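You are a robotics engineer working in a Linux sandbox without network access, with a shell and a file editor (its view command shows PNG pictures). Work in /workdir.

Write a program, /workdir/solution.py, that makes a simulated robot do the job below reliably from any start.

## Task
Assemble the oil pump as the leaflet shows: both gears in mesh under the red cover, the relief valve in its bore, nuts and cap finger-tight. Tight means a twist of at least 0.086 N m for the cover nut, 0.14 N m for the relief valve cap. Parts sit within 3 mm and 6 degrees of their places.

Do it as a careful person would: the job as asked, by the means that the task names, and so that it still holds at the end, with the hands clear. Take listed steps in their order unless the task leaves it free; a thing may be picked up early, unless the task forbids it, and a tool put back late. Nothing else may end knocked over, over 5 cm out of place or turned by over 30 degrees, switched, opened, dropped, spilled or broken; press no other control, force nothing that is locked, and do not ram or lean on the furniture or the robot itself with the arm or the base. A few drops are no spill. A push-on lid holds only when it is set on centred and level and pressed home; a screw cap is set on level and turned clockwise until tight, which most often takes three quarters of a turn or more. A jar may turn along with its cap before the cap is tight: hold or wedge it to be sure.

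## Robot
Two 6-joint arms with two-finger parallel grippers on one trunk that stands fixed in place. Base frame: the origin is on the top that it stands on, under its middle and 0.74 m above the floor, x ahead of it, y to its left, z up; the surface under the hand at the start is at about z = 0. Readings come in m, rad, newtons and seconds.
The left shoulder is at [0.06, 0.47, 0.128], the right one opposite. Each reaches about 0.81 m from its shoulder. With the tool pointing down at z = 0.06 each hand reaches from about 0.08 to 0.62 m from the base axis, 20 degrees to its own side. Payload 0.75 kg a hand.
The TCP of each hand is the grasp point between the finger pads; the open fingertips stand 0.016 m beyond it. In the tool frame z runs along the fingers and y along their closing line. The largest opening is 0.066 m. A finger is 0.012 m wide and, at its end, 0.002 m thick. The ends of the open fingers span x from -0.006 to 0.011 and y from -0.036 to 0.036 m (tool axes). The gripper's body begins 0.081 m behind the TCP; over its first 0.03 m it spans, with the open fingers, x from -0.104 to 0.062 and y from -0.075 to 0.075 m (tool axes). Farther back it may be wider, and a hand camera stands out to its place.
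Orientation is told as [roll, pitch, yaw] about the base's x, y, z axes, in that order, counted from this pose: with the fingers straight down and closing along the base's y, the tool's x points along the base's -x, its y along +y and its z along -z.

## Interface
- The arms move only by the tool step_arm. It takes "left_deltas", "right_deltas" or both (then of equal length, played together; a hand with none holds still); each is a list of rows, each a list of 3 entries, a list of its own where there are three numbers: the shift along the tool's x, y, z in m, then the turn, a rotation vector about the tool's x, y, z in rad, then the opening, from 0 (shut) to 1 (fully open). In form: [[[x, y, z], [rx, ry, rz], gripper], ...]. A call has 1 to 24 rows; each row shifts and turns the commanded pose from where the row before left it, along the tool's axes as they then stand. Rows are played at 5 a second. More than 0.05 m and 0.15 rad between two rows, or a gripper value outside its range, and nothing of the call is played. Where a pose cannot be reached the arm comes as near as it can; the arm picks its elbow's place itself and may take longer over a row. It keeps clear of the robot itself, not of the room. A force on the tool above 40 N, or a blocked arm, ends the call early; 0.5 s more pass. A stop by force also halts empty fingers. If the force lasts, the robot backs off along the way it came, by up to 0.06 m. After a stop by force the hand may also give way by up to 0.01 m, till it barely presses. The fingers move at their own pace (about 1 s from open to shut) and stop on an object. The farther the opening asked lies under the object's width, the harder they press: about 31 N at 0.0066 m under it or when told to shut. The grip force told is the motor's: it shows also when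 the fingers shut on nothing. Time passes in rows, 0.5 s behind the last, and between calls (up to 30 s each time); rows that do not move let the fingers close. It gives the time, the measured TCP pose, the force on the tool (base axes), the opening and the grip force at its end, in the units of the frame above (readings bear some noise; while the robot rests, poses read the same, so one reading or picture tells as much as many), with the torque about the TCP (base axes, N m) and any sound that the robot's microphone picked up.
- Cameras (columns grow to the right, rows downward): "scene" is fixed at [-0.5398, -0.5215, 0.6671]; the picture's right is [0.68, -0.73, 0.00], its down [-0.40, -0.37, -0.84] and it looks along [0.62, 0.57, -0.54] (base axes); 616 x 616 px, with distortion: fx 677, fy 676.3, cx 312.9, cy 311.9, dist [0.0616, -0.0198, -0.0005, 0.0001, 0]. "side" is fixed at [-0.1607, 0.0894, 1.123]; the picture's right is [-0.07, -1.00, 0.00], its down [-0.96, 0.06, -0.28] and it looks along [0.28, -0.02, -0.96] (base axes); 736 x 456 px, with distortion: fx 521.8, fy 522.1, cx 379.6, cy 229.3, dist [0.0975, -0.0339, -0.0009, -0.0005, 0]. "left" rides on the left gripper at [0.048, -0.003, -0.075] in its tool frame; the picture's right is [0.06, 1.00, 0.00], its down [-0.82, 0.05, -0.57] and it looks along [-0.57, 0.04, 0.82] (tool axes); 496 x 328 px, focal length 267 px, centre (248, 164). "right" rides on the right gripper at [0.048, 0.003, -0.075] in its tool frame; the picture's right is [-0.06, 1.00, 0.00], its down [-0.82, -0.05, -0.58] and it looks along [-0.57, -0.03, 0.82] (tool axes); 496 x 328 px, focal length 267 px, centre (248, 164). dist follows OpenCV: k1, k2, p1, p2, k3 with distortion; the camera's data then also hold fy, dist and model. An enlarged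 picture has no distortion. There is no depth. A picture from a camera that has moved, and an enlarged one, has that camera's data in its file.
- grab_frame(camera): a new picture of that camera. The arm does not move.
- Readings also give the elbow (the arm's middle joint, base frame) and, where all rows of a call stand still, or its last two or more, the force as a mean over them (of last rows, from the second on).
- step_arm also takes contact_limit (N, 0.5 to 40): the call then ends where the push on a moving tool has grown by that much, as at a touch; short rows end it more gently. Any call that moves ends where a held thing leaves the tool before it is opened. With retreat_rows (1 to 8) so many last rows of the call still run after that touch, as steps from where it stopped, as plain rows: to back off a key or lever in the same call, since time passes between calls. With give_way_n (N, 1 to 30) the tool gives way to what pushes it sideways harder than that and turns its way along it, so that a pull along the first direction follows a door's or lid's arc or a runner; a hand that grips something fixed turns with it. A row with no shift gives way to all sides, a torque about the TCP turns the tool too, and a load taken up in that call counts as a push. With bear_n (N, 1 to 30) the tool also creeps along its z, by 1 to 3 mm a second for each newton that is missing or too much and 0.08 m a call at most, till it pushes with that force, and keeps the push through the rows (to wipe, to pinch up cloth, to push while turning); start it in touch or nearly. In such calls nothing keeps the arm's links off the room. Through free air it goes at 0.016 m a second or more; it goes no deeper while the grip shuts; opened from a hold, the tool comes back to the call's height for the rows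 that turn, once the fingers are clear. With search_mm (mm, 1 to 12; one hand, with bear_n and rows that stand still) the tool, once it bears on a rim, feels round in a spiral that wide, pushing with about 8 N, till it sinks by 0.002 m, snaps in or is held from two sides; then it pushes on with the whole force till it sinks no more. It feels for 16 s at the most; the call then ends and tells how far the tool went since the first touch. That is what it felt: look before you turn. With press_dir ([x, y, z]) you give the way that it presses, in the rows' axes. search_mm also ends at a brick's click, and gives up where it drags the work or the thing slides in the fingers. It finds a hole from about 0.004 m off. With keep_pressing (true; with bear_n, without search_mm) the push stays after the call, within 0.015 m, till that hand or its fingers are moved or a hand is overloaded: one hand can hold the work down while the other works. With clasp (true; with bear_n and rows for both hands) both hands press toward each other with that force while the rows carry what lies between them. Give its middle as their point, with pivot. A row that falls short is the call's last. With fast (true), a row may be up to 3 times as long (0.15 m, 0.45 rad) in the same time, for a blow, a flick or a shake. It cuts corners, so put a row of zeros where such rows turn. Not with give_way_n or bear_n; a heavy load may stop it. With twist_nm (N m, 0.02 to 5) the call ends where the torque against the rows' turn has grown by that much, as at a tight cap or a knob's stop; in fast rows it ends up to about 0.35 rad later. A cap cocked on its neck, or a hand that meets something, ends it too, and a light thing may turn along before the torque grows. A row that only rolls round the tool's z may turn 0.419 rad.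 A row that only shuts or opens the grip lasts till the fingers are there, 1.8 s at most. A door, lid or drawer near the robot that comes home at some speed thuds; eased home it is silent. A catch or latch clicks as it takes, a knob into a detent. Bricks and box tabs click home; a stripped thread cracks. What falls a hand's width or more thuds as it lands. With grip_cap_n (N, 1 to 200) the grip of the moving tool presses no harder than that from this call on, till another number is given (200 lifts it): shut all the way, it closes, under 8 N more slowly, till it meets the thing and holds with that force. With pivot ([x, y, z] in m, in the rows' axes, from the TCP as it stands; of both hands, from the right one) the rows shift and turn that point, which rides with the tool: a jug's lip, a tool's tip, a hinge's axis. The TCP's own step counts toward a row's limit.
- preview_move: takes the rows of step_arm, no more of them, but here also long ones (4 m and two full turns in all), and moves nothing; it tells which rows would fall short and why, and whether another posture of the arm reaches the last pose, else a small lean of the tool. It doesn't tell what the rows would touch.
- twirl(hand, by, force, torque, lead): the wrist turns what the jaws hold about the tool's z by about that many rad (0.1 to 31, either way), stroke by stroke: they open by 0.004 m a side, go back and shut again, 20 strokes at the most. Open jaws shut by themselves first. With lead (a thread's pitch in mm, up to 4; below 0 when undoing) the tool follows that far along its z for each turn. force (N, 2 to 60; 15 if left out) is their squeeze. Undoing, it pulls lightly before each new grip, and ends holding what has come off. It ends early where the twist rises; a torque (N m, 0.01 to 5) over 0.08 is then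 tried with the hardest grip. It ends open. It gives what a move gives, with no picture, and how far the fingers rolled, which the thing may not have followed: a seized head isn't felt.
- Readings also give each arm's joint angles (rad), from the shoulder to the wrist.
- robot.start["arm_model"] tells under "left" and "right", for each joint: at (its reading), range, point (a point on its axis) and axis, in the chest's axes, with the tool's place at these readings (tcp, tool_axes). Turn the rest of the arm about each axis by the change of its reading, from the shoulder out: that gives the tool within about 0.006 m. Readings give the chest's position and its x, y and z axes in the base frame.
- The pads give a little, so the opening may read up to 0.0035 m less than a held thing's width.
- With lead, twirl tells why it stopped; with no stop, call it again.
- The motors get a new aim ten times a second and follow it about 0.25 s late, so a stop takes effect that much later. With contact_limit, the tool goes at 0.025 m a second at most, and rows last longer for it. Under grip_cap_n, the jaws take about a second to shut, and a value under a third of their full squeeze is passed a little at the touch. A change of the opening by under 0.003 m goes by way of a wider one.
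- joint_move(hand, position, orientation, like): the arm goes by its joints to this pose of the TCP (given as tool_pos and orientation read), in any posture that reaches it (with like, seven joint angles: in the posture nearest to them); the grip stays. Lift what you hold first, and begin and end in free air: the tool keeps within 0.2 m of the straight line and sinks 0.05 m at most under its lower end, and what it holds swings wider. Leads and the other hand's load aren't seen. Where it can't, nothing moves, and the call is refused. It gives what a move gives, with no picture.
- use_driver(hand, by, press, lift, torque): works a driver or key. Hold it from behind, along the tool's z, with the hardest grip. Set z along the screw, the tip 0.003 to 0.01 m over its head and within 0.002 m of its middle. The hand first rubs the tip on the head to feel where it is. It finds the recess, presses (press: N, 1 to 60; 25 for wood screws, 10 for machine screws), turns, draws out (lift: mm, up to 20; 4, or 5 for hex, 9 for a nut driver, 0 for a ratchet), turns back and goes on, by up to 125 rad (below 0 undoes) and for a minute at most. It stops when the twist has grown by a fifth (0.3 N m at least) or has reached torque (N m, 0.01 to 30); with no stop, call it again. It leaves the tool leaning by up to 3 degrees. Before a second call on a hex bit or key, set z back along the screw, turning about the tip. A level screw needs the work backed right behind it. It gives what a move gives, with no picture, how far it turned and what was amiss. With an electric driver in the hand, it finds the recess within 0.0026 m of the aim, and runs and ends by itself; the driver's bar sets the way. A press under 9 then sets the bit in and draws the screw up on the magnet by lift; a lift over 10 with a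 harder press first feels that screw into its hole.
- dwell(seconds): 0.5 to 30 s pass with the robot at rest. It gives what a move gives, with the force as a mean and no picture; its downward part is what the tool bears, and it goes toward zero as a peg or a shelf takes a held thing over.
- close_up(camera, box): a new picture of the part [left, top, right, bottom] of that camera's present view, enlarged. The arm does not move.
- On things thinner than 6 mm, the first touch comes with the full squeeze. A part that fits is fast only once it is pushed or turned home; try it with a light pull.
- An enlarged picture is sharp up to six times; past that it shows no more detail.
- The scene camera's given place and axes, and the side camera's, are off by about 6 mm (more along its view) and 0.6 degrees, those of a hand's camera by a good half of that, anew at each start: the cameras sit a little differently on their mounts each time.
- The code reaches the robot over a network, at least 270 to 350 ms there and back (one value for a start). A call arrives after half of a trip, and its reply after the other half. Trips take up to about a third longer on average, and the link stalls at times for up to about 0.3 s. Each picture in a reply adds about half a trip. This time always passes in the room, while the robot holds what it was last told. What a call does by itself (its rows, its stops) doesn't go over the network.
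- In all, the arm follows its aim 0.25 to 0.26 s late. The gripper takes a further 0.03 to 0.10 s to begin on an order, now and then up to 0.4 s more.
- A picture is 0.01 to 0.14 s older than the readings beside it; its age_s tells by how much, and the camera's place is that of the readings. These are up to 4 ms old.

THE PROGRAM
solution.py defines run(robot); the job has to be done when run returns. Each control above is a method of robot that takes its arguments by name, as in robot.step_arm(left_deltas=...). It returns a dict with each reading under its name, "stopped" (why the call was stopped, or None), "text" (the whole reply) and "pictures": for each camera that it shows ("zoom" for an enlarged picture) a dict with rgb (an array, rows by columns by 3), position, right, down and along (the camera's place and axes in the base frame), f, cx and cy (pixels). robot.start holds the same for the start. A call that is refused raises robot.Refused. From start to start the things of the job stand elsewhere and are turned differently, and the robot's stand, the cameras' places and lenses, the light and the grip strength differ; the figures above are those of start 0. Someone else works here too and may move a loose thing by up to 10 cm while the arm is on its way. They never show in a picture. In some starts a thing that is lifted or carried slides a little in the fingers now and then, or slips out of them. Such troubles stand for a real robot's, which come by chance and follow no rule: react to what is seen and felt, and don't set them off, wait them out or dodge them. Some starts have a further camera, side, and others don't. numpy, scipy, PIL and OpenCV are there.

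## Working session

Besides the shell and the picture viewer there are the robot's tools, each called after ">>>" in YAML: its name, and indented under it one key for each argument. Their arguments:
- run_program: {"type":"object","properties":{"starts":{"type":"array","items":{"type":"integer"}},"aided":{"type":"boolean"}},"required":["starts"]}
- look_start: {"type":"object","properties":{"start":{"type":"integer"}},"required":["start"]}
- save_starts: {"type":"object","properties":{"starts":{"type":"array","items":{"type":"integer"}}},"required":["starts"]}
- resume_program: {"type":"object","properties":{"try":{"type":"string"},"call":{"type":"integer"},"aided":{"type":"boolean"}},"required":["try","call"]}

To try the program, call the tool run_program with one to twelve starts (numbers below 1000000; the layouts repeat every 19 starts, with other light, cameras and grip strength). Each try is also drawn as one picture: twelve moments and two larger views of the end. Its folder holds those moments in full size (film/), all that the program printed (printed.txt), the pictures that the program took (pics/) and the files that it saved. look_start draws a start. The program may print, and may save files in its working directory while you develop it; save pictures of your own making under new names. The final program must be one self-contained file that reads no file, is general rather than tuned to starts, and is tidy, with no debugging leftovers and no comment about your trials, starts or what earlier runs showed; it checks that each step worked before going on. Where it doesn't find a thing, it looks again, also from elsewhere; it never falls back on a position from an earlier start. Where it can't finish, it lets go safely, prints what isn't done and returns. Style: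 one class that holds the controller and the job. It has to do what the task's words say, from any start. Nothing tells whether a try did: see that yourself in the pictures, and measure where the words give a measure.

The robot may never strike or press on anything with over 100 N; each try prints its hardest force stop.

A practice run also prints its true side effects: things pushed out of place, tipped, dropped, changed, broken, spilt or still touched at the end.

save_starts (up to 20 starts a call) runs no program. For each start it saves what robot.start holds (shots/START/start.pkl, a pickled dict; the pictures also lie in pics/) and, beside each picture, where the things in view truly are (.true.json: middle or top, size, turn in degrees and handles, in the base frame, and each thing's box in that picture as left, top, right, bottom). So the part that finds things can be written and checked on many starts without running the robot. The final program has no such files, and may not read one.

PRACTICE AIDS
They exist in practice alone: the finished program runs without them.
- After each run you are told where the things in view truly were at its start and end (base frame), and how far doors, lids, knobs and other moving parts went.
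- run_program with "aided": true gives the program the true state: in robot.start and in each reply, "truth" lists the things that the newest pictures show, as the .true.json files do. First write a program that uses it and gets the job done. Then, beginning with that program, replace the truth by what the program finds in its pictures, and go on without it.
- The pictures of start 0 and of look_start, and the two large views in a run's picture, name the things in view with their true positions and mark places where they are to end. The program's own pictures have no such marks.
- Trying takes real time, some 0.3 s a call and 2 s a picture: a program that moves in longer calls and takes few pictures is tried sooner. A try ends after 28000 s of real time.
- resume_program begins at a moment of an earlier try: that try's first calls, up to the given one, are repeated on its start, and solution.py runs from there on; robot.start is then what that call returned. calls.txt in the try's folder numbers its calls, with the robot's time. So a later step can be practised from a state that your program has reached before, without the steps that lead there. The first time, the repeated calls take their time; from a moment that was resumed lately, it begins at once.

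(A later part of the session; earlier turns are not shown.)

```bash
cd /workdir; cat src/g_job.py
```

```text
# ------------------------------------------------------------------- the job

class Setback(Exception):
    """A step did not work as planned."""


class Lost(Setback):
    """A part is nowhere to be seen."""


class PumpAssembly:
    """Drives the robot through the leaflet's steps."""

    def __init__(self, robot):
        self.robot = robot
        self.arms = [Arm(name, robot.start) for name in ('left', 'right')]
        self.watchers = [Camera(name, robot.start) for name in ('side', 'scene')
                         if name in robot.start['pictures']]
        self.calibration = Calibration(self.arms + self.watchers)
        self.bench = Bench(self.arms)
        self.body = self.bench.body
        spare = list(self.bench.parts)
        self.steps = [(spare.pop([part.kind for part in spare].index(kind)), *rest) for kind, *rest in STEPS]
        self.fitted = []
        self.surveyed = False
        self.station = None  # where the body stood before the robot moved it
        self.attempt = None  # the arm and the tool pose of the try in hand
        self.to_turn = 0.0   # the angle that the thread in work is expected to run yet

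    # ---- moving

    def order(self, control, **arguments):
        try:
            reply = getattr(self.robot, control)(**arguments)
        except self.robot.Refused as refusal:
            for arm in self.arms:
                arm.command, arm.adrift = arm.q + arm.lead(arm.q), True
            raise Setback(f'{control} was refused: {refusal}') from None
        for arm in self.arms:
            arm.read(reply)
        self.reply = reply  #DBG
        return reply

    def anchor(self, arm):
        """Set a doubtful command afresh, as rows only tell changes of it, and bend a stretched elbow."""
        drift = arm.drift()
        if not arm.adrift and np.abs(drift).max() < 0.009:
            return
        command = arm.balance(arm.q + max(0.5 - arm.q[2], 0) * np.array([0, -0.52, 1, 0, -0.48, 0])) - drift
        T = arm.chain(command)[0]
        self.log('ANCHOR', arm.name, drift * 1e3)  #DBG
        with contextlib.suppress(Setback):
            self.order('joint_move', hand=arm.name, position=(T[:3, 3] / 1000).tolist(),
                       orientation=Rotation.from_matrix(T[:3, :3] @ DOWN).as_euler('xyz').tolist(),
                       like=np.insert(command, 2, 0).tolist())
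            arm.command, arm.adrift = command, False
            arm.trim = {way: trim - drift for way, trim in arm.trim.items()}

    def send(self, arm, commands, **options):
        """Play joint commands as rows, splitting those that are too long."""
        rows, at = [], arm.chain(arm.command)[0]
        for command in commands:
            step = between(at, arm.chain(command)[0])
            rolls = np.array_equal(command[:5], arm.command[:5])
            turn = abs(command[5] - arm.command[5]) / 0.41 if rolls else np.linalg.norm(step[3:]) / 0.145
            pieces = int(max(np.linalg.norm(step[:3]) / 46, turn)) + 1
            for q in np.linspace(arm.command, command, pieces + 1)[1:]:
                to = arm.chain(q)[0]
                step, at = between(np.eye(4), inv(at) @ to), to
                step[:5] *= not rolls
                rows.append([(step[:3] / 1000).tolist(), step[3:].tolist(), arm.opening / FULL_GAP])
            arm.command = command
        for first in range(0, len(rows), 24):
            reply = self.order('step_arm', **{arm.name + '_deltas': rows[first:first + 24]}, **options)
            if reply['stopped']:
                arm.command, arm.adrift = arm.q + arm.drift(), True
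                if not options:
                    raise Setback(f"the {arm.name} arm was stopped: {reply['stopped']}")
                break
        return reply

    def follow(self, arm, waypoints, pace=1.0):
        """Ease through joint waypoints, leading each joint by its friction, and learn that lead."""
        run = np.r_[0, np.cumsum(list(map(Bench.stride, waypoints, waypoints[1:])))]
        count = int(run[-1] / pace) + 3
        speed = np.minimum(np.minimum(np.arange(1, count + 1) / 2, (np.arange(count, 0, -1) / 3) ** 2), 1)
        marks = np.cumsum(speed) / speed.sum() * run[-1]
        path = np.column_stack([np.interp(marks, run, joint) for joint in np.transpose(waypoints)])
        moving = np.ptp(waypoints, axis=0) > arm.LEAST_STEP
        commands, last = [], arm.q
        for q in path:
            arm.way = np.where(moving & (q != last), np.sign(q - last), arm.way)
            commands.append(np.where(moving, q + arm.lead(q), arm.command))
            last = q
        q0 = arm.q  #DBG
        self.send(arm, commands)
        self.moves.append((arm.name, self.reply['time_s'], q0, last, arm.q, arm.command, arm.way, moving, arm.gravity(last), arm.held and arm.held.kind))  #DBG
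        short = np.where(moving, last - arm.q, 0)
        if np.abs(short).max() > 0.05:
            arm.command, arm.adrift = arm.q + arm.lead(arm.q), True
            raise Setback(f'the {arm.name} arm fell short')
        for way, trim in arm.trim.items():
            trim += np.where(arm.way == way, 0.35, 0.15) * short
            np.clip(trim, -0.025, 0.025, out=trim)

    def glide(self, arm, T, pace=0.5):
        """Move the tool along a straight line."""
        start = arm.tool()
        step = between(start, T)
        pieces = int(np.linalg.norm(step[:3]) / 8) + 1
        waypoints = [arm.solve(nudged(start, step * (k + 1) / pieces)) for k in range(pieces)]
        if any(q is None or abs(q[5] - arm.q[5]) > np.pi for q in waypoints):
            raise Setback(f'a pose is out of the reach of the {arm.name} arm')
        self.follow(arm, [arm.q] + waypoints, pace)

    def settle(self, arm, T, tolerance):
        """Glide to T and correct till the tool is within tolerance of it."""
        for tries in range(10):
            miss = between(arm.tool(), T)
            if np.linalg.norm(miss * (1, 1, 0.5, 25, 25, 15)) < tolerance + 0.13 * max(tries - 2, 0):
                break
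            self.glide(arm, T)
        self.log('settle', tries, between(arm.tool(), T) * K)  #DBG

    def travel(self, arm, T):
        """Take the tool to T by a clear route, once the other arm is out of the way."""
        for other in self.arms:
            if other is not arm:
                self.park(other)
        self.go(arm, T)

    def go(self, arm, T):
        self.anchor(arm)
        goal = arm.solve(T)
        waypoints = None if goal is None else self.bench.route(arm, goal)
        if waypoints is None:
            raise Setback(f'the {arm.name} arm has no clear way')
        arm.parked = False
        self.follow(arm, waypoints)
        self.log('travel', arm.name, len(waypoints), T[:3, 3], between(arm.tool(), T) * K)  #DBG

    def hover(self, arm, T, height):
        """Travel to a pose over T."""
        q = self.bench.lifted(arm, T, height)
        if q is None:
            raise Setback(f'a pose is out of the reach of the {arm.name} arm')
        self.travel(arm, arm.tool(q))

    def park(self, arm):
        if not arm.parked:
            self.go(arm, pose(arm.base + (270, 0, 170), DOWN))
            arm.parked = True

    def lower(self, arm, T, step, expected):
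        """Go down to T step by step; returns by how much something held the tool up.

        Friction alone can spoil a step, so a stall above the expected height has to come twice.
        """
        trim = copy.deepcopy(arm.trim)
        left, stalls = (arm.tool() - T)[2, 3], 0
        while left > 0.8:
            drop = min(step, left)
            self.glide(arm, raised(T, left - drop))
            gone = left - (arm.tool() - T)[2, 3]
            left -= gone
            self.log('lower', between(arm.tool(), T) * K, self.reply[arm.name + '_ft_force'])  #DBG
            stalled = gone < (0.7 if arm.force[2] > 10 else 0.3) * drop
            stalls = stalls + 1 if stalled else max(stalls - 0.5, 0)
            if stalled and (left < expected or stalls >= 2):
                arm.trim = trim
                break
        return left

    def set_fingers(self, arm, opening):
        """Let the arm rest where it is while the fingers go to an opening, or shut on a part."""
        arm.opening = min(opening, FULL_GAP)
        self.send(arm, [arm.balance(arm.q)] * (3 + int(abs(arm.gap - max(arm.opening, arm.width)) / 12)))

    # ---- looking

    def close_up(self, camera, T, box, but=None):
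        """An enlarged view of a box given in the frame T."""
        whole = View(camera.picture, camera.eye(camera.q))
        flat = np.clip((whole.project(apply(T, corners_of(box))) - whole.centre) / whole.f, -1, 1) if box is not WHOLE_VIEW else np.array([[-1.0, -1], [1, 1]])
        flat *= 1 + camera.picture.get('dist', [0])[0] * (flat ** 2).sum(1, keepdims=True)
        pixels = np.clip(flat * whole.f + whole.centre, 0, whole.size)
        size = whole.size * np.clip((np.ptp(pixels, axis=0) / whole.size).max(), 1 / 6, 1)
        corner = np.clip((pixels.min(0) + pixels.max(0) - size) / 2, 0, whole.size - size)
        reply = self.robot.close_up(camera=camera.name, box=[int(v) for v in np.r_[corner, corner + size]])
        self.note(reply)  #DBG
        return View(reply['pictures']['zoom'], whole.T, self.blockers(camera, but))

    def blockers(self, camera, but=None):
        """What may hide things from a camera, other than this part and those fitted to it."""
        parts = [(part.shape, part.T) for part in self.bench.known([but] + self.fitted)]
        hands = [solid for arm in self.arms for solid in arm.solids(arm.tool(), arm.gap)[:4 if arm is camera else None]]
        return hands + self.bench.screens + parts

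    def view_of(self, camera, part, margin):
        self.update_places()
        return self.close_up(camera, part.T, part.box + (-margin, margin), part)

    def find_fingers(self, arm):
        """Learn where the camera sits on the hand from how it sees the open fingers."""
        shape = fingers_shape(arm.gap)
        view = View(arm.picture, arm.lens())
        _, shift = view.slide(shape, np.eye(4), 8, 0.4)
        guess = pose(view.T[:3, :2] @ shift / view.scale(np.zeros(3)))
        match = refine(shape, guess, [view], [4, 4, 4, 0.01, 0.01, 0.01], (3, 2, 1, 0.6, 0.4, 0.3))
        self.log('fingers', match.share)  #DBG
        if match.share > 0.8:
            self.calibration.add_fingers(arm, match)

    def update_places(self):
        for arm in self.arms:
            if arm.held:
                arm.held.T = arm.tool() @ arm.hold
        for part in self.bench.parts:
            if part.seat is not None:
                part.T = None if self.body.T is None else self.body.T @ part.seat

    def take_in(self, camera, part, view, match):
        """Place a part by its match; one that stands upright also calibrates the camera."""
        T, height = self.bench.rested(part, match.T, view.T[:3, 3], 1.5 if self.surveyed else 15)
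        if height or tilt_of(T) > (0.3 if part.kind != 'cover' or not self.surveyed else 0.09):
            part.T, part.landmark = T, None
            return
        size = 2 if 'rack' in part.kind else part.shape.reach
        part.landmark = self.calibration.add(camera, view.T, match, size, part.landmark)
        for other in self.bench.parts:
            if other.landmark is not None:
                other.T = self.calibration.landmark(other.landmark)
        self.update_places()
        view.T, view.blockers = camera.eye(camera.q), self.blockers(camera, part)
        slack = [2, 2, 0.3, 1e-4, 1e-4, 0.4 / part.shape.reach]
        part.T = refine(part.shape, part.T, [view], slack, (1, 0.5, 0.3)).T
        self.update_places()

    def spot(self, camera, part):
        """Measure a part that rests on the bench; False if it is in plain view no longer."""
        doubt = np.array([9, 9, 6, 0, 0, 0.03])
        if part.landmark is not None:
            doubt = np.sqrt(np.diag(self.calibration.expected(camera, part.landmark)))
        span = 3 * doubt[:2].max() + 8
        view = self.view_of(camera, part, span)
        if len(view.outline(part.shape, part.T)[0]) < 80:
            self.log('HIDDEN', part.kind)  #DBG
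            return True
        turn = 0.55 if part.shape.reach < 30 else 3 * doubt[5] + 0.05
        match = locate(view, part.shape, part.T, 8, turn / 2)
        if match.share < 0.72:
            wider = locate(view, part.shape, part.T, span, turn, 2.5 * doubt[2])
            match = right_way_round(view, part.shape, wider if wider.share > match.share else match)
        seen = match.share > 0.58 and match.count > 60 and abs(tilt_of(match.T) - tilt_of(part.T)) < 0.25
        if seen:
            self.take_in(camera, part, view, match)
        self.show(('look_' if seen else 'lost_') + part.kind, view, part, match)  #DBG
        return seen

    def look(self, arm, part):
        """Measure a part from close by, and search for it if it is no longer there."""
        if not self.spot(arm, part):
            self.search(part, arm)
            raise Setback(f'the {part.kind} was not where it had been')

    def glimpse(self, arm):
        """Trim the body's pose by the little that shows past the cover; False if that won't do."""
        body = self.body
        if body.landmark is None or self.calibration.expected(arm, body.landmark)[:3, :3].trace() > 2:
            return False
        view = self.view_of(arm, body, 8)
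        match = refine(body.shape, body.T, [view], [1, 1, 0.3, 1e-4, 1e-4, 0.003], (2, 1.2, 0.6, 0.4))
        self.log('glimpse', between(body.T, match.T) * K)  #DBG
        self.show('lost_glimpse', view, body, match)  #DBG
        if match.count < 80 or match.share < 0.55:
            return False
        body.T = match.T
        return True

    def look_in_hand(self, arm):
        """Measure how the held part sits in the fingers; False if that cannot be made out."""
        part = arm.held
        if arm.gap < arm.width - 4:
            raise Setback(f'the {part.kind} has left the fingers')
        view = self.view_of(arm, part, 12)
        local, spans = view.moved(inv(arm.tool())), (2, 1.2, 0.6, 0.4, 0.3)
        match = refine(part.shape, arm.hold, [local], [2, 0.5, 0.7, 0.02, 0.1, 0.05], spans)
        if match.share < arm.hold_share - 0.07:
            deep = TIP_Z - apply(arm.hold, part.cloud)[:, 2].min()
            slid = [pose((x, 0, PAD_Z + z), rot(EY * swing)) @ pose(-EZ * PAD_Z) @ arm.hold
                    for x in (-3, 0, 3) for z in np.arange(-6, deep, 1.2) for swing in np.arange(-4, 5) * 0.08]
            slid.sort(key=lambda T: -local.slide(part.shape, T, 0, 0.5)[0])
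            for guess in slid[:5]:
                other = refine(part.shape, guess, [local], [1, 0.5, 4, 0.02, 0.2, 0.05], spans, arm.hold)
                match = other if other.share > match.share + 0.02 else match
        self.log('hold change', between(arm.hold, match.T) * K, 'gap', arm.gap)  #DBG
        if match.share > 0.48:
            arm.hold, arm.hold_share = match.T, max(match.share, 0.75)
< truncated lines 299-458 >
...inv(arm.tool()) @ part.T, None
        if not -3.5 < arm.gap - grip.width < 1:
            self.let_go(arm)
            raise Setback(f'the fingers did not close well on the {part.kind}')

    def pick(self, arm, part, grip):
        self.grasp(arm, part, grip)
        arm.hold_share = 0.75
        self.look_in_hand(arm)
        part.source = part.T
        self.glide(arm, raised(backed(arm.tool(), 15), 10))
        self.look_in_hand(arm)

    def let_go(self, arm):
        """Open the fingers a little, draw back clear and open them fully."""
        self.update_places()
        arm.held = None
        self.set_fingers(arm, max(arm.gap, arm.width) + 7)
        for T in (backed(arm.tool(), distance) for distance in (35, 25, 15)):
            q = arm.solve(T)
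            if q is not None and arm.leeway(q) > 0:
                self.glide(arm, T)
                break
        self.set_fingers(arm, FULL_GAP)

    def put_down(self, arm):
        """Set the held part down on a free spot, as nearly upright as the grip allows."""
        part, target = arm.held, self.bench.resting_place(arm)
        self.attempt = arm, target @ inv(arm.hold)
        self.log('PUT DOWN', part.kind, round(tilt_of(target) / DEG), target[:3, 3])  #DBG
        self.hover(arm, target @ inv(arm.hold), 15)
        self.look_in_hand(arm)
        self.lower(arm, raised(target, -2) @ inv(arm.hold), 4, 5)
        self.let_go(arm)
        if not self.spot(arm, part):
            self.search(part, arm)

    def insert(self, arm, seat, engage, enough):
        """Hold the part true over its seat and lower it till it is near enough to that."""
        part = arm.held
        self.attempt = arm, self.body.T @ seat @ inv(arm.hold)
        self.hover(arm, self.body.T @ seat @ inv(arm.hold), engage + 27)
        for tries in range(4):
            if not self.look_in_hand(arm) and not self.look_in_hand(arm):
                self.put_down(arm)
                raise Setback(f'the {part.kind} has shifted in the fingers')
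            if part.kind != 'cover':
                self.look(arm, self.body)
            elif not self.glimpse(arm) and not tries:
                self.log('PEEK')  #DBG
                self.travel(arm, self.bench.vantage(arm))
                self.look(arm, self.body)
            T = self.body.T @ seat @ inv(arm.hold)
            if tries and apart(arm.tool(), T) < 3 and (arm.tool() - T)[2, 3] < engage + 12:
                break
            self.settle(arm, raised(T, engage + (5 if apart(arm.tool(), T) < 8 else 27)), 1.5)
        self.settle(arm, raised(T, engage + 2.5), 0.7)
        short = self.lower(arm, raised(T, -1), 3 if part.kind in THREADS else 5, enough) - 1
        self.log('SHORT', arm.held.kind, short)  #DBG
        if short > enough:
            self.body.landmark = None
            self.glide(arm, raised(arm.tool(), engage + 8 - short))
            arm.adrift = True
            self.look_in_hand(arm)
            raise Setback(f'the {part.kind} did not go in')

    # ---- the leaflet's steps

    def seats_for(self, kind, seat):
        """The turns of a seat that are as good as each other; the idler's teeth meet the drive's gaps."""
        first, step = 0, 360 if kind == 'cover' else 15
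        if kind == 'idler':
            first, step = 18 - yaw_of(self.fitted[0].seat) / DEG, 36
        return [self.body.T @ seat @ upright(0, 0, 0, (first + turn) * DEG) for turn in range(0, 360, step)]

    def choose_grip(self, part, seats, rise):
        """An arm and a grip that take the part to its seat, or else to a better place on the bench."""
        grips = grips_of(part.kind, (0, 15, -15), 25)
        _, arm, grip, _ = self.bench.cheapest(part, self.arms, grips, part.T, seats, rise)
        as_it_lies = [tilt for tilt in RESTS.get(part.kind, []) if tilt and abs(tilt - tilt_of(part.T) / DEG) < 30]
        plan = (arm, grip) if arm else self.bench.righting(part, part.T) or self.bench.relay(part, part.T, as_it_lies)
        if not plan:
            self.search(part)
            raise Setback(f'no hand can take the {part.kind}')
        self.log('PLAN', part.kind, plan[0].name, plan[1].cost, 'lean', 180 - tilt_of(plan[1].G) / DEG, 'direct', bool(arm))  #DBG
        return plan

    def make_room(self):
        """Drag the body a little way if it stands where no hand could turn a nut or the cap."""
        if self.body.T is None:
            self.search(self.body)
        if self.station is None or apart(self.station, self.body.T) > 50:
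            self.station = self.body.T
        fixed = self.bench.obstacles([part for part in self.bench.parts if 'rack' not in part.kind])
        threads = [(part, seat) for part, seat, _ in self.steps[len(self.fitted):] if part.kind in THREADS]

        def cost(T):
            return sum(self.bench.sweep(part, (T @ seat)[:3, 3], fixed)[0] for part, seat in threads)

        if cost(self.body.T) < np.inf:
            return True
        around = self.bench.obstacles([self.body] + [part for part, *_ in self.steps if part.seat is not None])
        around = cKDTree(around[around[:, 2] < STUD_Z, :2])
        targets = [upright(*shift) @ self.station for shift in ring(33, corners=12)]
        targets = [T for T in targets if around.query(apply(T, self.body.cloud)[:, :2])[0].min() > 6]
        best, target = min([(cost(T), T) for T in targets] + [(np.inf, None)], key=lambda option: option[0])
        grips = grips_of('body', (0, 15, -15))
        _, arm, grip, _ = self.bench.cheapest(self.body, self.arms, grips, self.body.T, [self.body.T], 35)
        if arm is None or best == np.inf:
            return True
        self.log('DRAG', arm.name, target[:3, 3], best)  #DBG
        self.grasp(arm, self.body, grip)
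        goal = target @ inv(arm.hold)
        for _ in range(12):
            step = between(arm.tool(), goal)
            self.log('drag', step * K, self.reply[arm.name + '_ft_force'], (arm.command - arm.q))  #DBG
            if apart(arm.tool(), goal) < 3:
                break
            aim = arm.solve(nudged(arm.tool(), step * min(1, 6 / apart(arm.tool(), goal))))
            if aim is None:
                break
            self.send(arm, np.linspace(arm.command, arm.command + aim - arm.q, 4)[1:])
        self.let_go(arm)
        self.look(arm, self.body)
        return False

    def place(self, part, seat, engage):
        """One try at getting a part onto its seat; tells whether it is there."""
        for thing in (self.body, part):
            if thing.T is None:
                self.search(thing)
        arm = next((arm for arm in self.arms if arm.held), None)
        if arm is None:
            arm, grip = self.choose_grip(part, self.seats_for(part.kind, seat), engage + 27)
            self.pick(arm, part, grip)
        seats = self.seats_for(part.kind, seat) if arm.hold[2, 2] < -0.9 else []
        target = self.bench.cheapest(part, [arm], [Grip(inv(arm.hold), arm.width)], None, seats, engage + 20)[3]
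        if target is None:
            self.put_down(arm)
            return False
        seat = inv(self.body.T) @ target
        pitch, rest, _ = THREADS.get(part.kind, (1, 0, 0))
        self.insert(arm, seat, engage, rest + 3.5 if rest else 6)
        part.seat, self.to_turn = raised(seat, rest), 2 * np.pi * rest / pitch
        self.let_go(arm)
        return True

    def inspect(self, part, seat):
        """See that a part is on its seat or thread, if need be from other sides; returns its height."""
        arm = min(self.arms, key=lambda arm: apart(arm.tool(), part.T))
        rest = THREADS[part.kind][1] if part.kind in THREADS else 0
        for tries in range(3):
            if tries or apart(arm.tool(), part.T) > 35:
                grips = grips_of(part.kind, (0, 15, -15), 30)
                _, arm, grip, T = self.bench.cheapest(part, self.arms, grips, None, [raised(part.T, 35)], 5)
                if arm is None:
                    raise Setback(f'no hand can look at the {part.kind}')
                self.bench.letdowns.append((arm, T @ grip.G))
                self.travel(arm, T @ grip.G)
            self.look(arm, self.body)
            found = self.look_on_body(arm, part)
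            height = np.inf if found is None else (found - seat)[2, 3]
            if height < rest + (6 if part.shape.reach < 8 else 3.5):
                astray = abs((found - part.seat)[2, 3]) > 2.5
                z = seat[2, 3] + np.clip(height, 0, rest) if astray else part.seat[2, 3]
                part.seat = upright(*seat[:2, 3], z, yaw_of(found))
                return height
        part.seat = None
        raise Setback(f'the {part.kind} is not on its seat')

    def roll(self, arm, angle, rows, **options):
        """Turn the hand clockwise about its own axis; returns the twist that resists it."""
        way = -np.sign(arm.chain(arm.q)[2][5, 2]) * np.eye(6)[5]
        self.send(arm, [arm.command + way * angle * (k + 1) / rows for k in range(rows)], **options)
        return arm.torque[2]

    def take_flats(self, arm, part, seat, first):
        """The tool's pose on the flats of a nut or the cap that come next after the pose first."""
        found = self.look_on_body(arm, part, 3.0, 0.3)
        if found is None:
            raise Setback(f'the {part.kind} is not on its thread')
        self.body.T, self.body.landmark = self.body.T @ upright(*(found - seat)[:2, 3]), None
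        part.seat = upright(*part.seat[:3, 3], yaw_of(found))
        poses = [raised(self.body.T, 1) @ part.seat @ grip.G for grip in grips_of(part.kind, (0,), 0)]
        return min(poses, key=lambda T: (yaw_of(first) - yaw_of(T) + 0.1) % (2 * np.pi))

    def stroke(self, arm, angle, twists, tight):
        """Turn swiftly while the thread runs free, then feel for the twist; returns (angle, snug)."""
        self.send(arm, [arm.press(3)])
        turned, snug = np.clip(self.to_turn - 2.0, 0, angle), False
        if turned:
            self.roll(arm, turned, int(turned / 0.32) + 1, twist_nm=0.2)
        self.log('swift', turned, 'to turn', self.to_turn - turned, 'twist', arm.torque[2], self.reply['stopped'], self.reply[arm.name + '_ft_force'])  #DBG
        while turned < angle - 0.01 and not snug:
            step = min(0.06 if twists[-1] > 0.12 else 0.13, angle - turned)
            turned += step
            twists.append(self.roll(arm, step, 2))
            snug = np.mean(twists[-4:]) >= tight + TWIST_MARGIN
            self.log('inch', self.to_turn - turned, 'twist', twists[-1], 'lag', (arm.command - arm.q)[5], 'gap', arm.gap)  #DBG
        self.to_turn -= turned
        self.send(arm, [arm.balance(arm.q)])
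        return turned, snug

    def screw(self, part, seat):
        """Run a nut or the cap down stroke by stroke; tells whether it is down and tight."""
        pitch, _, tight = THREADS[part.kind]
        _, arm, first, whole = self.bench.sweep(part, part.T[:3, 3], self.bench.obstacles([part]))
        if arm is None:
            raise Setback(f'no hand can turn the {part.kind}')
        self.log('SWEEP', _, arm.name, whole / DEG)  #DBG
        self.attempt, arm.width = (arm, first), grips_of(part.kind, (0,), 0)[0].width
        loose = arm.opening = 1.16 * arm.width + 4
        self.hover(arm, first, 25)
        self.look(arm, self.body)
        twists = [0, 0, 0]
        for count in range(int(50 / whole) + 3):
            T = self.take_flats(arm, part, seat, first)
            if not count:
                self.settle(arm, raised(T, 12), 1.5)
            self.settle(arm, T, 0.8)
            self.set_fingers(arm, 0)
            self.log('regrip', arm.gap, between(arm.tool(), T) * K)  #DBG
            if not -3.5 < arm.gap - arm.width < 1:
                raise Setback(f'the fingers did not close well on the {part.kind}')
            turned, snug = self.stroke(arm, whole - wrap(yaw_of(first) - yaw_of(T)) + 0.06, twists, tight)
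            height = seat[2, 3] + max(self.to_turn, 0) / (2 * np.pi) * pitch
            part.seat = upright(*seat[:2, 3], height, yaw_of(part.seat) - turned)
            if snug:
                break
            self.set_fingers(arm, loose)
            self.roll(arm, -whole, 1)
        self.let_go(arm)
        return self.inspect(part, seat) < 2.5 and snug

    def recover(self):
        """After a setback, bring the hands clear and give up the place of a part that has fallen."""
        for arm in self.arms:
            if arm.held is self.body or arm.held and arm.gap < arm.width - 4:
                part = arm.held
                self.let_go(arm)
                self.search(part, arm)
            elif not arm.held and arm.opening < FULL_GAP:
                self.let_go(arm)

    def persist(self, action, *arguments):
        """Repeat an action till it tells of success, shunning the poses that fail while any are left."""
        trouble, self.attempt, self.bench.letdowns = None, None, []
        for _ in range(18):
            try:
                if trouble:
                    self.recover()
                trouble = None
                if action(*arguments):
                    return
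            except Lost:
                raise
            except Setback as setback:
                trouble = setback
                self.bench.letdowns = self.bench.letdowns + [self.attempt] if self.attempt else []
                self.attempt = None
                self.log('SETBACK', setback)  #DBG
        raise trouble or Setback('it did not work after several tries')

    def fit(self, part, seat, engage):
        """One try at a step of the leaflet; tells whether the step is done."""
        if not self.make_room() or part.seat is None and not self.place(part, seat, engage):
            return False
        self.inspect(part, seat)
        return part.kind not in THREADS or self.screw(part, seat)

    def withdraw(self):
        """Set down what is held and bring both hands clear of the work."""
        self.recover()
        for arm in self.arms:
            if arm.held:
                self.put_down(arm)
        for arm in self.arms:
            self.park(arm)
        return True

    def assemble(self):
        """Take the leaflet's steps in their order, and tell what is left undone."""
        try:
            self.persist(self.survey)
            self.state('surveyed')  #DBG
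            for part, seat, engage in self.steps:
                self.persist(self.fit, part, seat, engage)
                self.fitted.append(part)
                self.body.shape.riders += ((part.shape, part.seat),)
                self.state('DONE ' + part.kind)  #DBG
            print('The oil pump is assembled.')
        except Setback as setback:
            undone = ', '.join(part.kind for part, *_ in self.steps[len(self.fitted):])
            print(f'Not done: {undone}; {setback}.')
        try:
            self.persist(self.withdraw)
        except Setback as setback:
            print(f'The hands are not clear: {setback}.')


def run(robot):
    PumpAssembly(robot).assemble()
```

```bash
cd /workdir; sed -n 296,462p src/g_job.py
```

```text
        self.log('hold change', between(arm.hold, match.T) * K, 'gap', arm.gap)  #DBG
        if match.share > 0.48:
            arm.hold, arm.hold_share = match.T, max(match.share, 0.75)
        self.update_places()
        self.show('held_' + part.kind, view, part, match)  #DBG
        return match.share > 0.48

    def look_on_body(self, arm, part, aside=1.0, upward=2.0):
        """A part's pose in the body's frame, within this leeway of its seat; None if it is not there."""
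        view = self.view_of(arm, part, 10)
        guess = locate(view, part.shape, part.T, 7, 12 / part.shape.reach).T
        eye, leeway = view.T[:3, 3], np.array([aside, aside, upward])
        ray = (part.middle(guess) - eye) / leeway
        depth = ray @ ((part.middle(part.T) - part.middle(guess)) / leeway) / (ray @ ray)
        match = refine(part.shape, pose(ray * leeway * depth) @ guess, [view], [*leeway, 0.03, 0.03, 1],
                       (1.2, 0.6, 0.4, 0.3), upright(*part.T[:3, 3], yaw_of(guess)))
        found = inv(self.body.T) @ match.T
        self.log('on body', between(part.seat, found) * K, match.share)  #DBG
        self.show('onbody_' + part.kind, view, part, match)  #DBG
        there = match.share > 0.55 and apart(found, part.seat) < 2.5 + aside and tilt_of(found) < 0.12
        return found if there else None

    # ---- searching

    def loose_parts(self):
        return [part for part in self.bench.parts if part.seat is None and all(arm.held is not part for arm in self.arms)]

    def scan(self, camera, box, propped=False):
        """Look over a piece of the bench and take in the parts whose places are not known."""
        view = self.close_up(camera, np.eye(4), box)
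        masks = colour_masks(view)
        for colour in ('red', 'brass', 'blue', 'grey'):
            for pixel, area in blots(view, masks[colour])[:12]:
                place = view.on_plane(pixel, 10)
                size = area / view.scale(place) ** 2
                suspects = [part for part in self.loose_parts() if part.shape.colour == colour
                            and 0.12 < size / np.prod(np.sort(np.ptp(part.box, axis=1))[1:]) < 1.8]
                if all(part.T is not None for part in suspects) or not view.open_to(view.on_plane([pixel], -0.5))[0]:
                    continue
                reach = max(part.shape.reach for part in suspects) + 35
                zoom = self.close_up(camera, pose(place), ((-reach, reach), (-reach, reach), (0,)))
                kinds = {part.kind: part for part in suspects if part.T is None or not propped}
                like, match = recognise(zoom, view.rays(pixel), kinds.values(), propped)
                if like:
                    part = min((part for part in suspects if part.kind == like.kind),
                               key=lambda part: 20 if part.T is None else apart(part.T, match.T))
                    if any(self.spot(camera, other) for other in suspects
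                           if other.T is not None and (other is part or apart(other.T, match.T) < 15)):
                        continue
                    self.take_in(camera, part, zoom, match)
                    self.show('found_' + part.kind, zoom, part, match)  #DBG
                    self.log('found by', camera.name, np.array(match.parts))  #DBG
                    view.T, view.blockers = camera.eye(camera.q), self.blockers(camera)

    def scan_from_afar(self, wanted):
        """Scan the bench through the fixed cameras, piece by piece, till the wanted parts are found."""
        for camera, y in itertools.product(self.watchers, (0, 325, -325)):
            if any(part.T is None for part in wanted):
                self.scan(camera, ((-50, 420), (y - 215, y + 215), (0,)))

    def look_out(self, arm, T, propped=False):
        """From a high pose, calibrate the arm on the parts that are known and scan for the others."""
        arm.opening = arm.opening if arm.held else FULL_GAP
        self.travel(arm, T)
        marks = [part for part in self.bench.known() if part.landmark is not None and 'rack' not in part.kind]
        for part in sorted(marks, key=lambda part: -part.shape.reach):
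            view = View(arm.picture, arm.eye(arm.q), self.blockers(arm, part))
            if view.open_to(apply(part.T, part.cloud)).mean() > 0.8 and view.scale(part.T[:3, 3]) > 0.6:
                self.spot(arm, part)
        if len(self.bench.known()) < len(self.bench.parts):
            self.scan(arm, WHOLE_VIEW, propped)

    def search(self, part, arm=None):
        """Find a part anew: as the cameras stand, then from lookouts, nearest to its last place first."""
        weights = np.ones(len(BENCH_CELLS))
        if part.T is not None:
            weights += 20 * (np.linalg.norm(BENCH_CELLS[:, :2] - part.T[:2, 3], axis=1) < 130)
        self.log('SEARCH', part.kind)  #DBG
        part.T = part.landmark = part.seat = None
        self.update_places()
        if arm:
            self.scan(arm, WHOLE_VIEW)
        self.scan_from_afar([part])
        lookouts = self.bench.lookouts() if part.T is None else []
        for tries in range(20):
            if part.T is not None:
                return
            arm, T, cells = max(lookouts, key=lambda lookout: weights[lookout[2]].sum() / (1 + bool(lookout[0].held)))
            weights[cells] *= 0.1
            self.look_out(arm, T, propped=tries >= 5 and tries % 2)
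            if tries < 5:
                self.scan_from_afar([part])
        raise Lost(f'the {part.kind} cannot be found')

    def place_leaflet(self, margin):
        """Find the leaflet's stand, which the hands have to keep clear of by this margin."""
        for camera in self.watchers:
            match = find_leaflet(self.close_up(camera, np.eye(4), WHOLE_VIEW))
            self.log('LEAFLET', camera.name, match.share, match.T[:3, 3], yaw_of(match.T) / DEG)  #DBG
            if match.share > 0.45:
                self.bench.set_fixture('leaflet', apply(match.T, LEAFLET_POINTS), margin)
                return

    def look_for_wall(self, arm):
        """Turn the hand's camera outward to see whether the elbow has room beyond the bench's end."""
        place = arm.base + (220, 0, 170) - 70 * arm.outward
        self.travel(arm, upright(*place, arm.outward[1] * 110 * DEG) @ pose(rotation=DOWN))
        view = self.close_up(arm, np.eye(4), WHOLE_VIEW)
        arm.walled = not open_beyond(view, arm)
        self.log('WALL', arm.name, arm.walled, view.contrast); pickle.dump((view.rgb, view.f, view.centre, view.T, arm.tool()), open('wall_%s.pkl' % arm.name, 'wb'))  #DBG

    def survey(self):
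        """Find the leaflet and the parts, and calibrate both arms on them."""
        self.place_leaflet(25)
        for arm in self.arms:
            self.find_fingers(arm)
            self.park(arm)
        self.scan_from_afar(self.bench.parts)
        lookouts = self.bench.lookouts()
        for arm in self.arms:
            own = [lookout for lookout in lookouts if lookout[0] is arm]
            for _ in range(2):
                weights = np.ones(len(BENCH_CELLS))
                for part in self.bench.known():
                    reach = part.shape.reach * ('rack' not in part.kind) + 25
                    weights += 30 * (np.linalg.norm(BENCH_CELLS[:, :2] - part.T[:2, 3], axis=1) < reach)
                _, T, _ = max(own, key=lambda lookout: weights[lookout[2]].sum())
                self.look_out(arm, T)
                own = [lookout for lookout in own if lookout[1][:3, 0] @ T[:3, 0] < 0.1]
            self.look_for_wall(arm)
        self.park(self.arms[-1])
        self.place_leaflet(15)
        self.surveyed = True
        return True

    # ---- handling

    def aim(self, arm, part, grip):
        """Measure a part; returns the tool's pose for this grip, provided that it is still a good one."""
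        self.look(arm, part)
        T = grip.at(part.T)
        room = self.bench.clearance(arm, T, grip.wide, self.bench.obstacles([part]))
        if room < -2 or np.linalg.norm(between(arm.tool(), T)[3:5]) > 0.3:
            raise Setback(f'the {part.kind} calls for another grip')
        return T

    def grasp(self, arm, part, grip):
        """Come down on a part along the fingers, steered by the hand's camera, and shut them."""
        arm.opening, self.attempt = FULL_GAP, (arm, grip.at(part.T))
        clear = TIP_Z - apply(inv(grip.G), part.cloud)[:, 2].min()
        self.hover(arm, backed(grip.at(part.T), clear + 35), 10)
        T = self.aim(arm, part, grip)
        arm.opening = grip.wide
        for _ in range(3):
            self.settle(arm, backed(T, clear + 5), 1.5)
            T = self.aim(arm, part, grip)
            if apart(inv(arm.tool()) @ T, np.eye(4)) < 3:
                break
        self.settle(arm, T, 0.8)
        arm.width = grip.width
        self.set_fingers(arm, 0)
        self.log('gap', arm.gap, 'force', self.reply[arm.name + '_grasp_force'])  #DBG
        arm.held, arm.hold, part.landmark = part, inv(arm.tool()) @ part.T, None
        if not -3.5 < arm.gap - grip.width < 1:
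            self.let_go(arm)
            raise Setback(f'the fingers did not close well on the {part.kind}')
```

```bash
cd /workdir; sed -n 195,300p runs/033_start77/log.txt | cut -c1-220; ls runs/033_start77 | head -100 | tr '\n' ' '
```

```text
157:321/572 lower [ 0.05 -0.29 -0.95 -0.11  0.05 -0.07] [2.0, -3.0, 16.4]
157:321/572 SHORT idler -0.051
161:326/577     TRUE idler [  25. -260.   12.] 130.0 0
161:326/579 #59 look_body share 0.785 1001 T [  46.26 -259.22   -0.11] yaw -167.9 tilt 0.0 lm 12
162:326/581 on body [-0.06 -0.58  0.2  -0.43 -0.14  0.07] 0.763
162:326/581 #60 onbody_idler share 0.763 514 T [  29.09 -262.31   11.98] yaw -48.6 tilt 0.4 lm None
162:326/581 STATE DONE idler cpu 69.06
162:326/581 left [ 2.33  2.36  0.51 -0.27  0.32 -0.31] [-1.67 -0.86  0.52  2.49  1.78  0.85  0.    0.11 -0.01 -0.21  0.18  0.  ] [ 1.55  0.75 -0.14 -0.77  0.16  1.38] [-0.78 -3.48 -3.6   0.15 -0.27  1.43]
162:326/581 right [  3.7    0.8  -10.35  -0.16  -0.1    0.21] [ 1.12  0.15  0.17 -0.8  -2.46 -1.64  0.    0.01  0.11  0.32  0.08  0.  ] [-3.05  1.01 -0.74  0.76 -1.2  -0.95] [-1.65 -5.59 -0.82 -5.3  -1.09 -1.76]
162:326/584 PLAN cover right 0.0 lean 0.0 direct True
163:334/588 travel right 4 [147.09  13.02  86.39] [ 1.06  0.58 -0.39 -0.04 -0.17  0.06]
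164:334/590 #61 look_cover share 0.938 448 T [147.01  12.14   0.01] yaw -88.8 tilt 0.0 lm 0
167:340/593 settle 3 [-0.2  -0.67 -1.13 -0.18  0.03 -0.02]
168:340/594 #62 look_cover share 0.943 453 T [147.85  12.25   0.13] yaw -88.8 tilt 0.0 lm 0
171:345/598 settle 3 [ 0.08 -0.03  0.05 -0.   -0.06 -0.08]
172:347/599 gap 55.8 force 31.8
173:347/600     TRUE cover [148.  14.   0.] -90.0 0
173:347/600 hold change [-0.46 -0.04 -0.12 -0.5  -0.07  0.1 ] gap 55.8
173:347/600 #63 held_cover share 0.904 458 T [147.88  12.72   0.25] yaw -88.9 tilt 0.5 lm None
175:349/603     TRUE cover [147.  13.  22.] -90.0 0
175:349/603 hold change [-0.01 -0.02  0.09  0.    0.03  0.01] gap 55.8
175:349/603 #64 held_cover share 0.915 458 T [147.85  10.68  21.99] yaw -89.0 tilt 0.8 lm None
176:355/608 travel right 4 [  47.62 -259.42  128.02] [-1.03 -2.01  0.55 -0.03  0.19 -0.13]
177:355/609     TRUE cover [  42. -255.  108.] -169.0 1
177:355/609 hold change [ 0.03 -0.01  0.06 -0.   -0.01  0.03] gap 55.8
177:355/609 #65 held_cover share 0.9 458 T [  47.71 -257.6   108.39] yaw -167.9 tilt 0.2 lm None
178:355/611 glimpse [ 0.32  0.54 -0.11  0.    0.   -0.18]
178:355/611 #66 lost_glimpse share 0.787 253 T [  46.97 -259.05   -0.11] yaw -168.2 tilt 0.0 lm 12
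180:359/614 settle 2 [ 1.14  0.84  0.78  0.13 -0.23 -0.32]
181:359/614     TRUE cover [  41. -257.   86.] -169.0 1
181:359/615 hold change [ 0.    0.02 -0.03 -0.02 -0.03 -0.03] gap 55.8
181:359/615 #67 held_cover share 0.908 458 T [  45.74 -259.92   86.14] yaw -167.8 tilt 0.2 lm None
182:359/616 glimpse [-0.29 -0.27  0.11 -0.    0.    0.  ]
182:359/616 #68 lost_glimpse share 0.8 255 T [  46.68 -259.32   -0.  ] yaw -168.2 tilt 0.0 lm 12
183:362/617 settle 1 [-0.03 -0.22  0.46  0.02  0.05  0.05]
184:363/619 lower [  0.76  -0.32 -32.31   0.03   0.08   0.21] [-0.1, -0.8, 3.1]
185:364/621 lower [  0.41   0.47 -27.03   0.04   0.13   0.2 ] [1.2, 0.1, 2.3]
186:366/623 lower [  0.37  -0.12 -22.45  -0.22  -0.05  -0.07] [0.9, -0.3, 2.9]
187:368/626 lower [  0.5   -0.04 -18.19  -0.18  -0.06  -0.09] [0.2, -0.7, 2.9]
188:369/628 lower [ -0.57  -0.22 -13.78   0.01  -0.08  -0.13] [-1.1, -0.8, 3.1]
189:370/631 lower [-0.15 -0.25 -8.79 -0.   -0.11 -0.1 ] [1.4, -0.4, 3.9]
190:372/632 lower [-0.   -0.25 -3.27 -0.06 -0.13 -0.12] [0.2, 0.1, 3.5]
191:374/634 lower [ 0.02 -0.34 -0.9  -0.12 -0.1  -0.15] [1.4, -1.9, 11.0]
192:375/637 lower [ 0.13 -0.32 -0.85 -0.12 -0.03 -0.14] [2.6, -5.6, 14.0]
192:375/637 SHORT cover -0.153
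196:380/641     TRUE drive [  59. -253.   12.] -17.0 0
196:380/641     TRUE idler [  25. -259.   12.] 130.0 0
196:380/641     TRUE cover [  42. -256.   48.] -169.0 0
196:380/642 #69 look_body share 0.771 433 T [  46.8  -259.56   -0.13] yaw -168.1 tilt 0.0 lm 12
197:380/644 on body [-0.07 -0.78 -0.08 -0.12 -0.52  0.09] 0.945
197:380/644 #70 onbody_cover share 0.945 419 T [  46.71 -258.79   47.79] yaw -168.0 tilt 0.5 lm None
197:380/644 STATE DONE cover cpu 72.011
197:380/644 left [ 2.31  2.34  0.42 -0.33  0.41 -0.31] [-1.94 -0.87  0.46  2.53  1.72  0.48  0.    0.12  0.   -0.17  0.16  0.  ] [ 1.55  0.75 -0.14 -0.77  0.16  1.38] [-0.78 -3.48 -3.6   0.15 -0.27  1.43]
197:380/644 right [  4.11   0.63 -10.66  -0.15  -0.17   0.19] [ 0.86  0.08  0.53 -0.7  -2.53 -1.87  0.    0.02  0.03  0.5   0.16  0.  ] [-0.32  0.93 -2.47  0.53 -0.63 -4.16] [-0.55 -7.29 -2.96 -4.02  0.1  -1.95]
197:380/645 PLAN nut right 0.0 lean 0.0 direct True
199:391/652 travel right 4 [271.74 -44.71  71.4 ] [-0.28  0.4  -1.74 -0.08  0.12  0.07]
200:391/653 #71 look_nut share 0.905 422 T [271.4  -44.17  -0.56] yaw 15.7 tilt 0.0 lm 3
201:394/654 settle 1 [-0.08  0.46 -1.78 -0.06 -0.01 -0.21]
202:394/655 #72 look_nut share 0.871 418 T [271.74 -44.07  -0.56] yaw 16.1 tilt 0.0 lm 3
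203:396/657 settle 1 [ 0.31  0.28 -0.99 -0.07  0.01 -0.01]
204:397/658 gap 13.0 force 32.0
205:397/659     TRUE nut [271. -44.   0.] -165.0 0
205:397/659 hold change [-0.27  0.74  0.66  1.06 -1.   -0.64] gap 13.0
205:397/659 #73 held_nut share 0.809 246 T [271.69 -44.86  -1.22] yaw 16.7 tilt 1.5 lm None
207:400/662     TRUE nut [271. -44.  28.] -165.0 1
207:400/663 hold change [ 0.   -0.01 -0.02  0.34 -0.18 -0.17] gap 13.0
207:400/663 #74 held_nut share 0.813 246 T [271.97 -44.78  26.32] yaw 16.9 tilt 1.9 lm None
209:409/673 travel right 4 [  -0.44 -269.77  124.11] [ 1.05 -1.58  0.06 -0.35 -0.03 -0.3 ]
210:409/674     TRUE nut [  -9. -264.   96.] 41.0 5
210:409/684 hold change [ 0.93 -0.06  5.34 -0.54  4.72  0.92] gap 13.0
210:409/684 #75 held_nut share 0.802 248 T [  -3.13 -268.51   98.61] yaw -138.5 tilt 4.6 lm None
211:409/686     TRUE nut [  -9. -265.   96.] 41.0 5
211:409/688 #76 look_body share 0.779 643 T [  47.67 -258.37   -0.02] yaw -168.3 tilt 0.0 lm 12
212:415/691 settle 1 [-0.56 -0.95 -0.27  0.08  0.14  0.05]
213:415/692     TRUE nut [  -5. -264.   81.] 41.0 0
213:415/692 hold change [-0.05 -0.04  0.24 -0.    0.03  0.11] gap 13.0
213:415/692 #77 held_nut share 0.808 250 T [   0.38 -267.35   82.  ] yaw -138.5 tilt 0.1 lm None
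214:415/696 #78 look_body share 0.788 636 T [  47.45 -258.36    0.15] yaw -168.5 tilt 0.0 lm 12
217:421/702 settle 3 [ 0.2  -0.18  0.17  0.08  0.07 -0.02]
218:422/703 lower [ -0.75   0.05 -15.29   0.04   0.08   0.05] [-0.9, -0.8, 5.2]
219:424/705 lower [  0.52   0.41 -11.53   0.33  -0.07  -0.5 ] [1.1, -0.8, 4.3]
220:426/708 SETBACK the right arm was stopped: stopped in row 3 (right hand): the held thing left the tool; the commanded pose is now the measured one
223:431/713 SEARCH nut
224:431/714     TRUE nut [  -6. -266.   69.] 36.0 0
230:431/729 ANCHOR right [-1.27 -2.4   1.19 -2.38 -1.37 -4.5 ]
233:448/736 travel right 4 [ 217.73 -244.73  230.  ] [ 0.02 -0.8   1.62  0.12 -0.33  0.05]
234:448/739 #79 look_body share 0.704 798 T [  46.58 -259.46   -0.2 ] yaw -168.2 tilt 0.0 lm 12
235:448/741 #80 look_nut share 0.911 381 T [ 233.59 -193.23   -0.21] yaw 31.0 tilt 0.0 lm 4
236:448/743 #81 look_plunger share 0.914 348 T [233.69 -42.34  -0.17] yaw 2.0 tilt 0.0 lm 10
237:448/744 #82 look_spring share 0.786 355 T [ 174.68 -255.59   -0.08] yaw -4.0 tilt 0.0 lm 5
244:448/760 #83 look_nut share 0.865 444 T [ 233.86 -193.34    0.  ] yaw 29.6 tilt 0.0 lm 4
247:462/765 travel right 4 [ 298.16 -332.5   230.  ] [-2.32 -1.23  0.89  0.31 -0.29 -0.03]
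248:462/767 #84 look_body share 0.739 798 T [  43.11 -258.93   -0.  ] yaw -167.2 tilt 0.0 lm 14
249:462/769 #85 look_nut share 0.867 421 T [ 233.8  -193.13   -0.2 ] yaw 30.8 tilt 0.0 lm 4
250:462/770 #86 look_spring share 0.77 352 T [ 174.64 -254.62   -0.08] yaw -2.7 tilt 0.0 lm 5
262:480/800 travel right 4 [ 330. -470.  170.] [ 2.09 -0.99  0.05  0.05  0.03 -0.27]
264:488/804 travel left 4 [107.75 199.18 230.  ] [-0.34  1.19  6.74 -1.42 -0.31  0.2 ]
277:505/831 travel left 4 [330. 470. 170.] [ 0.15 -2.5  -6.45 -0.08  1.59 -0.23]
279:512/835 travel right 4 [125.99 -95.77 230.  ] [ 0.57  0.95  2.4   0.19 -0.1  -0.1 ]
280:512/837 #87 look_cap share 0.881 362 T [ 114.31 -119.39   -0.39] yaw 28.5 tilt 0.0 lm 9
291:528/860 travel right 4 [ 298.16 -332.5   230.  ] [ 0.38 -0.46  1.19 -0.04  0.04 -0.09]
303:542/889 travel right 4 [ 330. -470.  170.] [ 0.51  0.88  2.87  0.34 -0.57  0.27]
304:547/893 travel left 4 [217.73 244.73 230.  ] [-0.53  0.68  2.82 -0.35 -0.16  0.06]
308:561/915 travel left 4 [330. 470. 170.] [-0.49  0.34 -2.26  0.03  0.29 -0.18]
310:570/919 travel right 4 [ 107.75 -199.18  230.  ] [ 1.2   3.11 -6.57 -1.39  0.05 -0.23]
311:570/920 #88 look_body share 0.744 832 T [  47.13 -258.9    -0.09] yaw -167.9 tilt 0.0 lm 14
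calls.txt film film.png log.txt moves.pkl pics printed.txt solution.py state_117.pkl.gz state_162.pkl.gz state_197.pkl.gz state_378.pkl.gz state_48.pkl.gz v001_found_cover.jpg v002_found_gearrack.jpg v003_found_valverack.jpg v004_found_nut.jpg v005_found_nut.jpg v006_found_spring.jpg v007_found_body.jpg v008_found_idler.jpg v009_found_drive.jpg v010_found_cap.jpg v011_found_plunger.jpg v012_look_cover.jpg v013_look_drive.jpg v014_look_nut.jpg v015_look_plunger.jpg v016_look_cover.jpg v017_look_drive.jpg v018_look_cover.jpg v019_look_cap.jpg v020_look_nut.jpg v021_look_nut.jpg v022_look_plunger.jpg v023_look_spring.jpg v024_look_cover.jpg v025_look_cap.jpg v026_look_nut.jpg v027_look_nut.jpg v028_look_plunger.jpg v029_look_spring.jpg v030_look_body.jpg v031_look_body.jpg v032_look_body.jpg v033_look_drive.jpg v034_look_drive.jpg v035_held_drive.jpg v036_held_drive.jpg v037_held_drive.jpg v038_look_drive.jpg v039_look_drive.jpg v040_look_drive.jpg v041_held_drive.jpg v042_held_drive.jpg v043_held_drive.jpg v044_look_body.jpg v045_held_drive.jpg v046_look_body.jpg v047_look_body.jpg v048_onbody_drive.jpg v049_lost_idler.jpg v050_found_idler.jpg v051_look_idler.jpg v052_look_idler.jpg v053_held_idler.jpg v054_held_idler.jpg v055_held_idler.jpg v056_look_body.jpg v057_held_idler.jpg v058_look_body.jpg v059_look_body.jpg v060_onbody_idler.jpg v061_look_cover.jpg v062_look_cover.jpg v063_held_cover.jpg v064_held_cover.jpg v065_held_cover.jpg v066_lost_glimpse.jpg v067_held_cover.jpg v068_lost_glimpse.jpg v069_look_body.jpg v070_onbody_cover.jpg v071_look_nut.jpg v072_look_nut.jpg v073_held_nut.jpg v074_held_nut.jpg v075_held_nut.jpg v076_look_body.jpg v077_held_nut.jpg v078_look_body.jpg v079_look_body.jpg v080_look_nut.jpg v081_look_plunger.jpg v082_look_spring.jpg v083_look_nut.jpg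 v084_look_body.jpg v085_look_nut.jpg v086_look_spring.jpg v087_look_cap.jpg 
```

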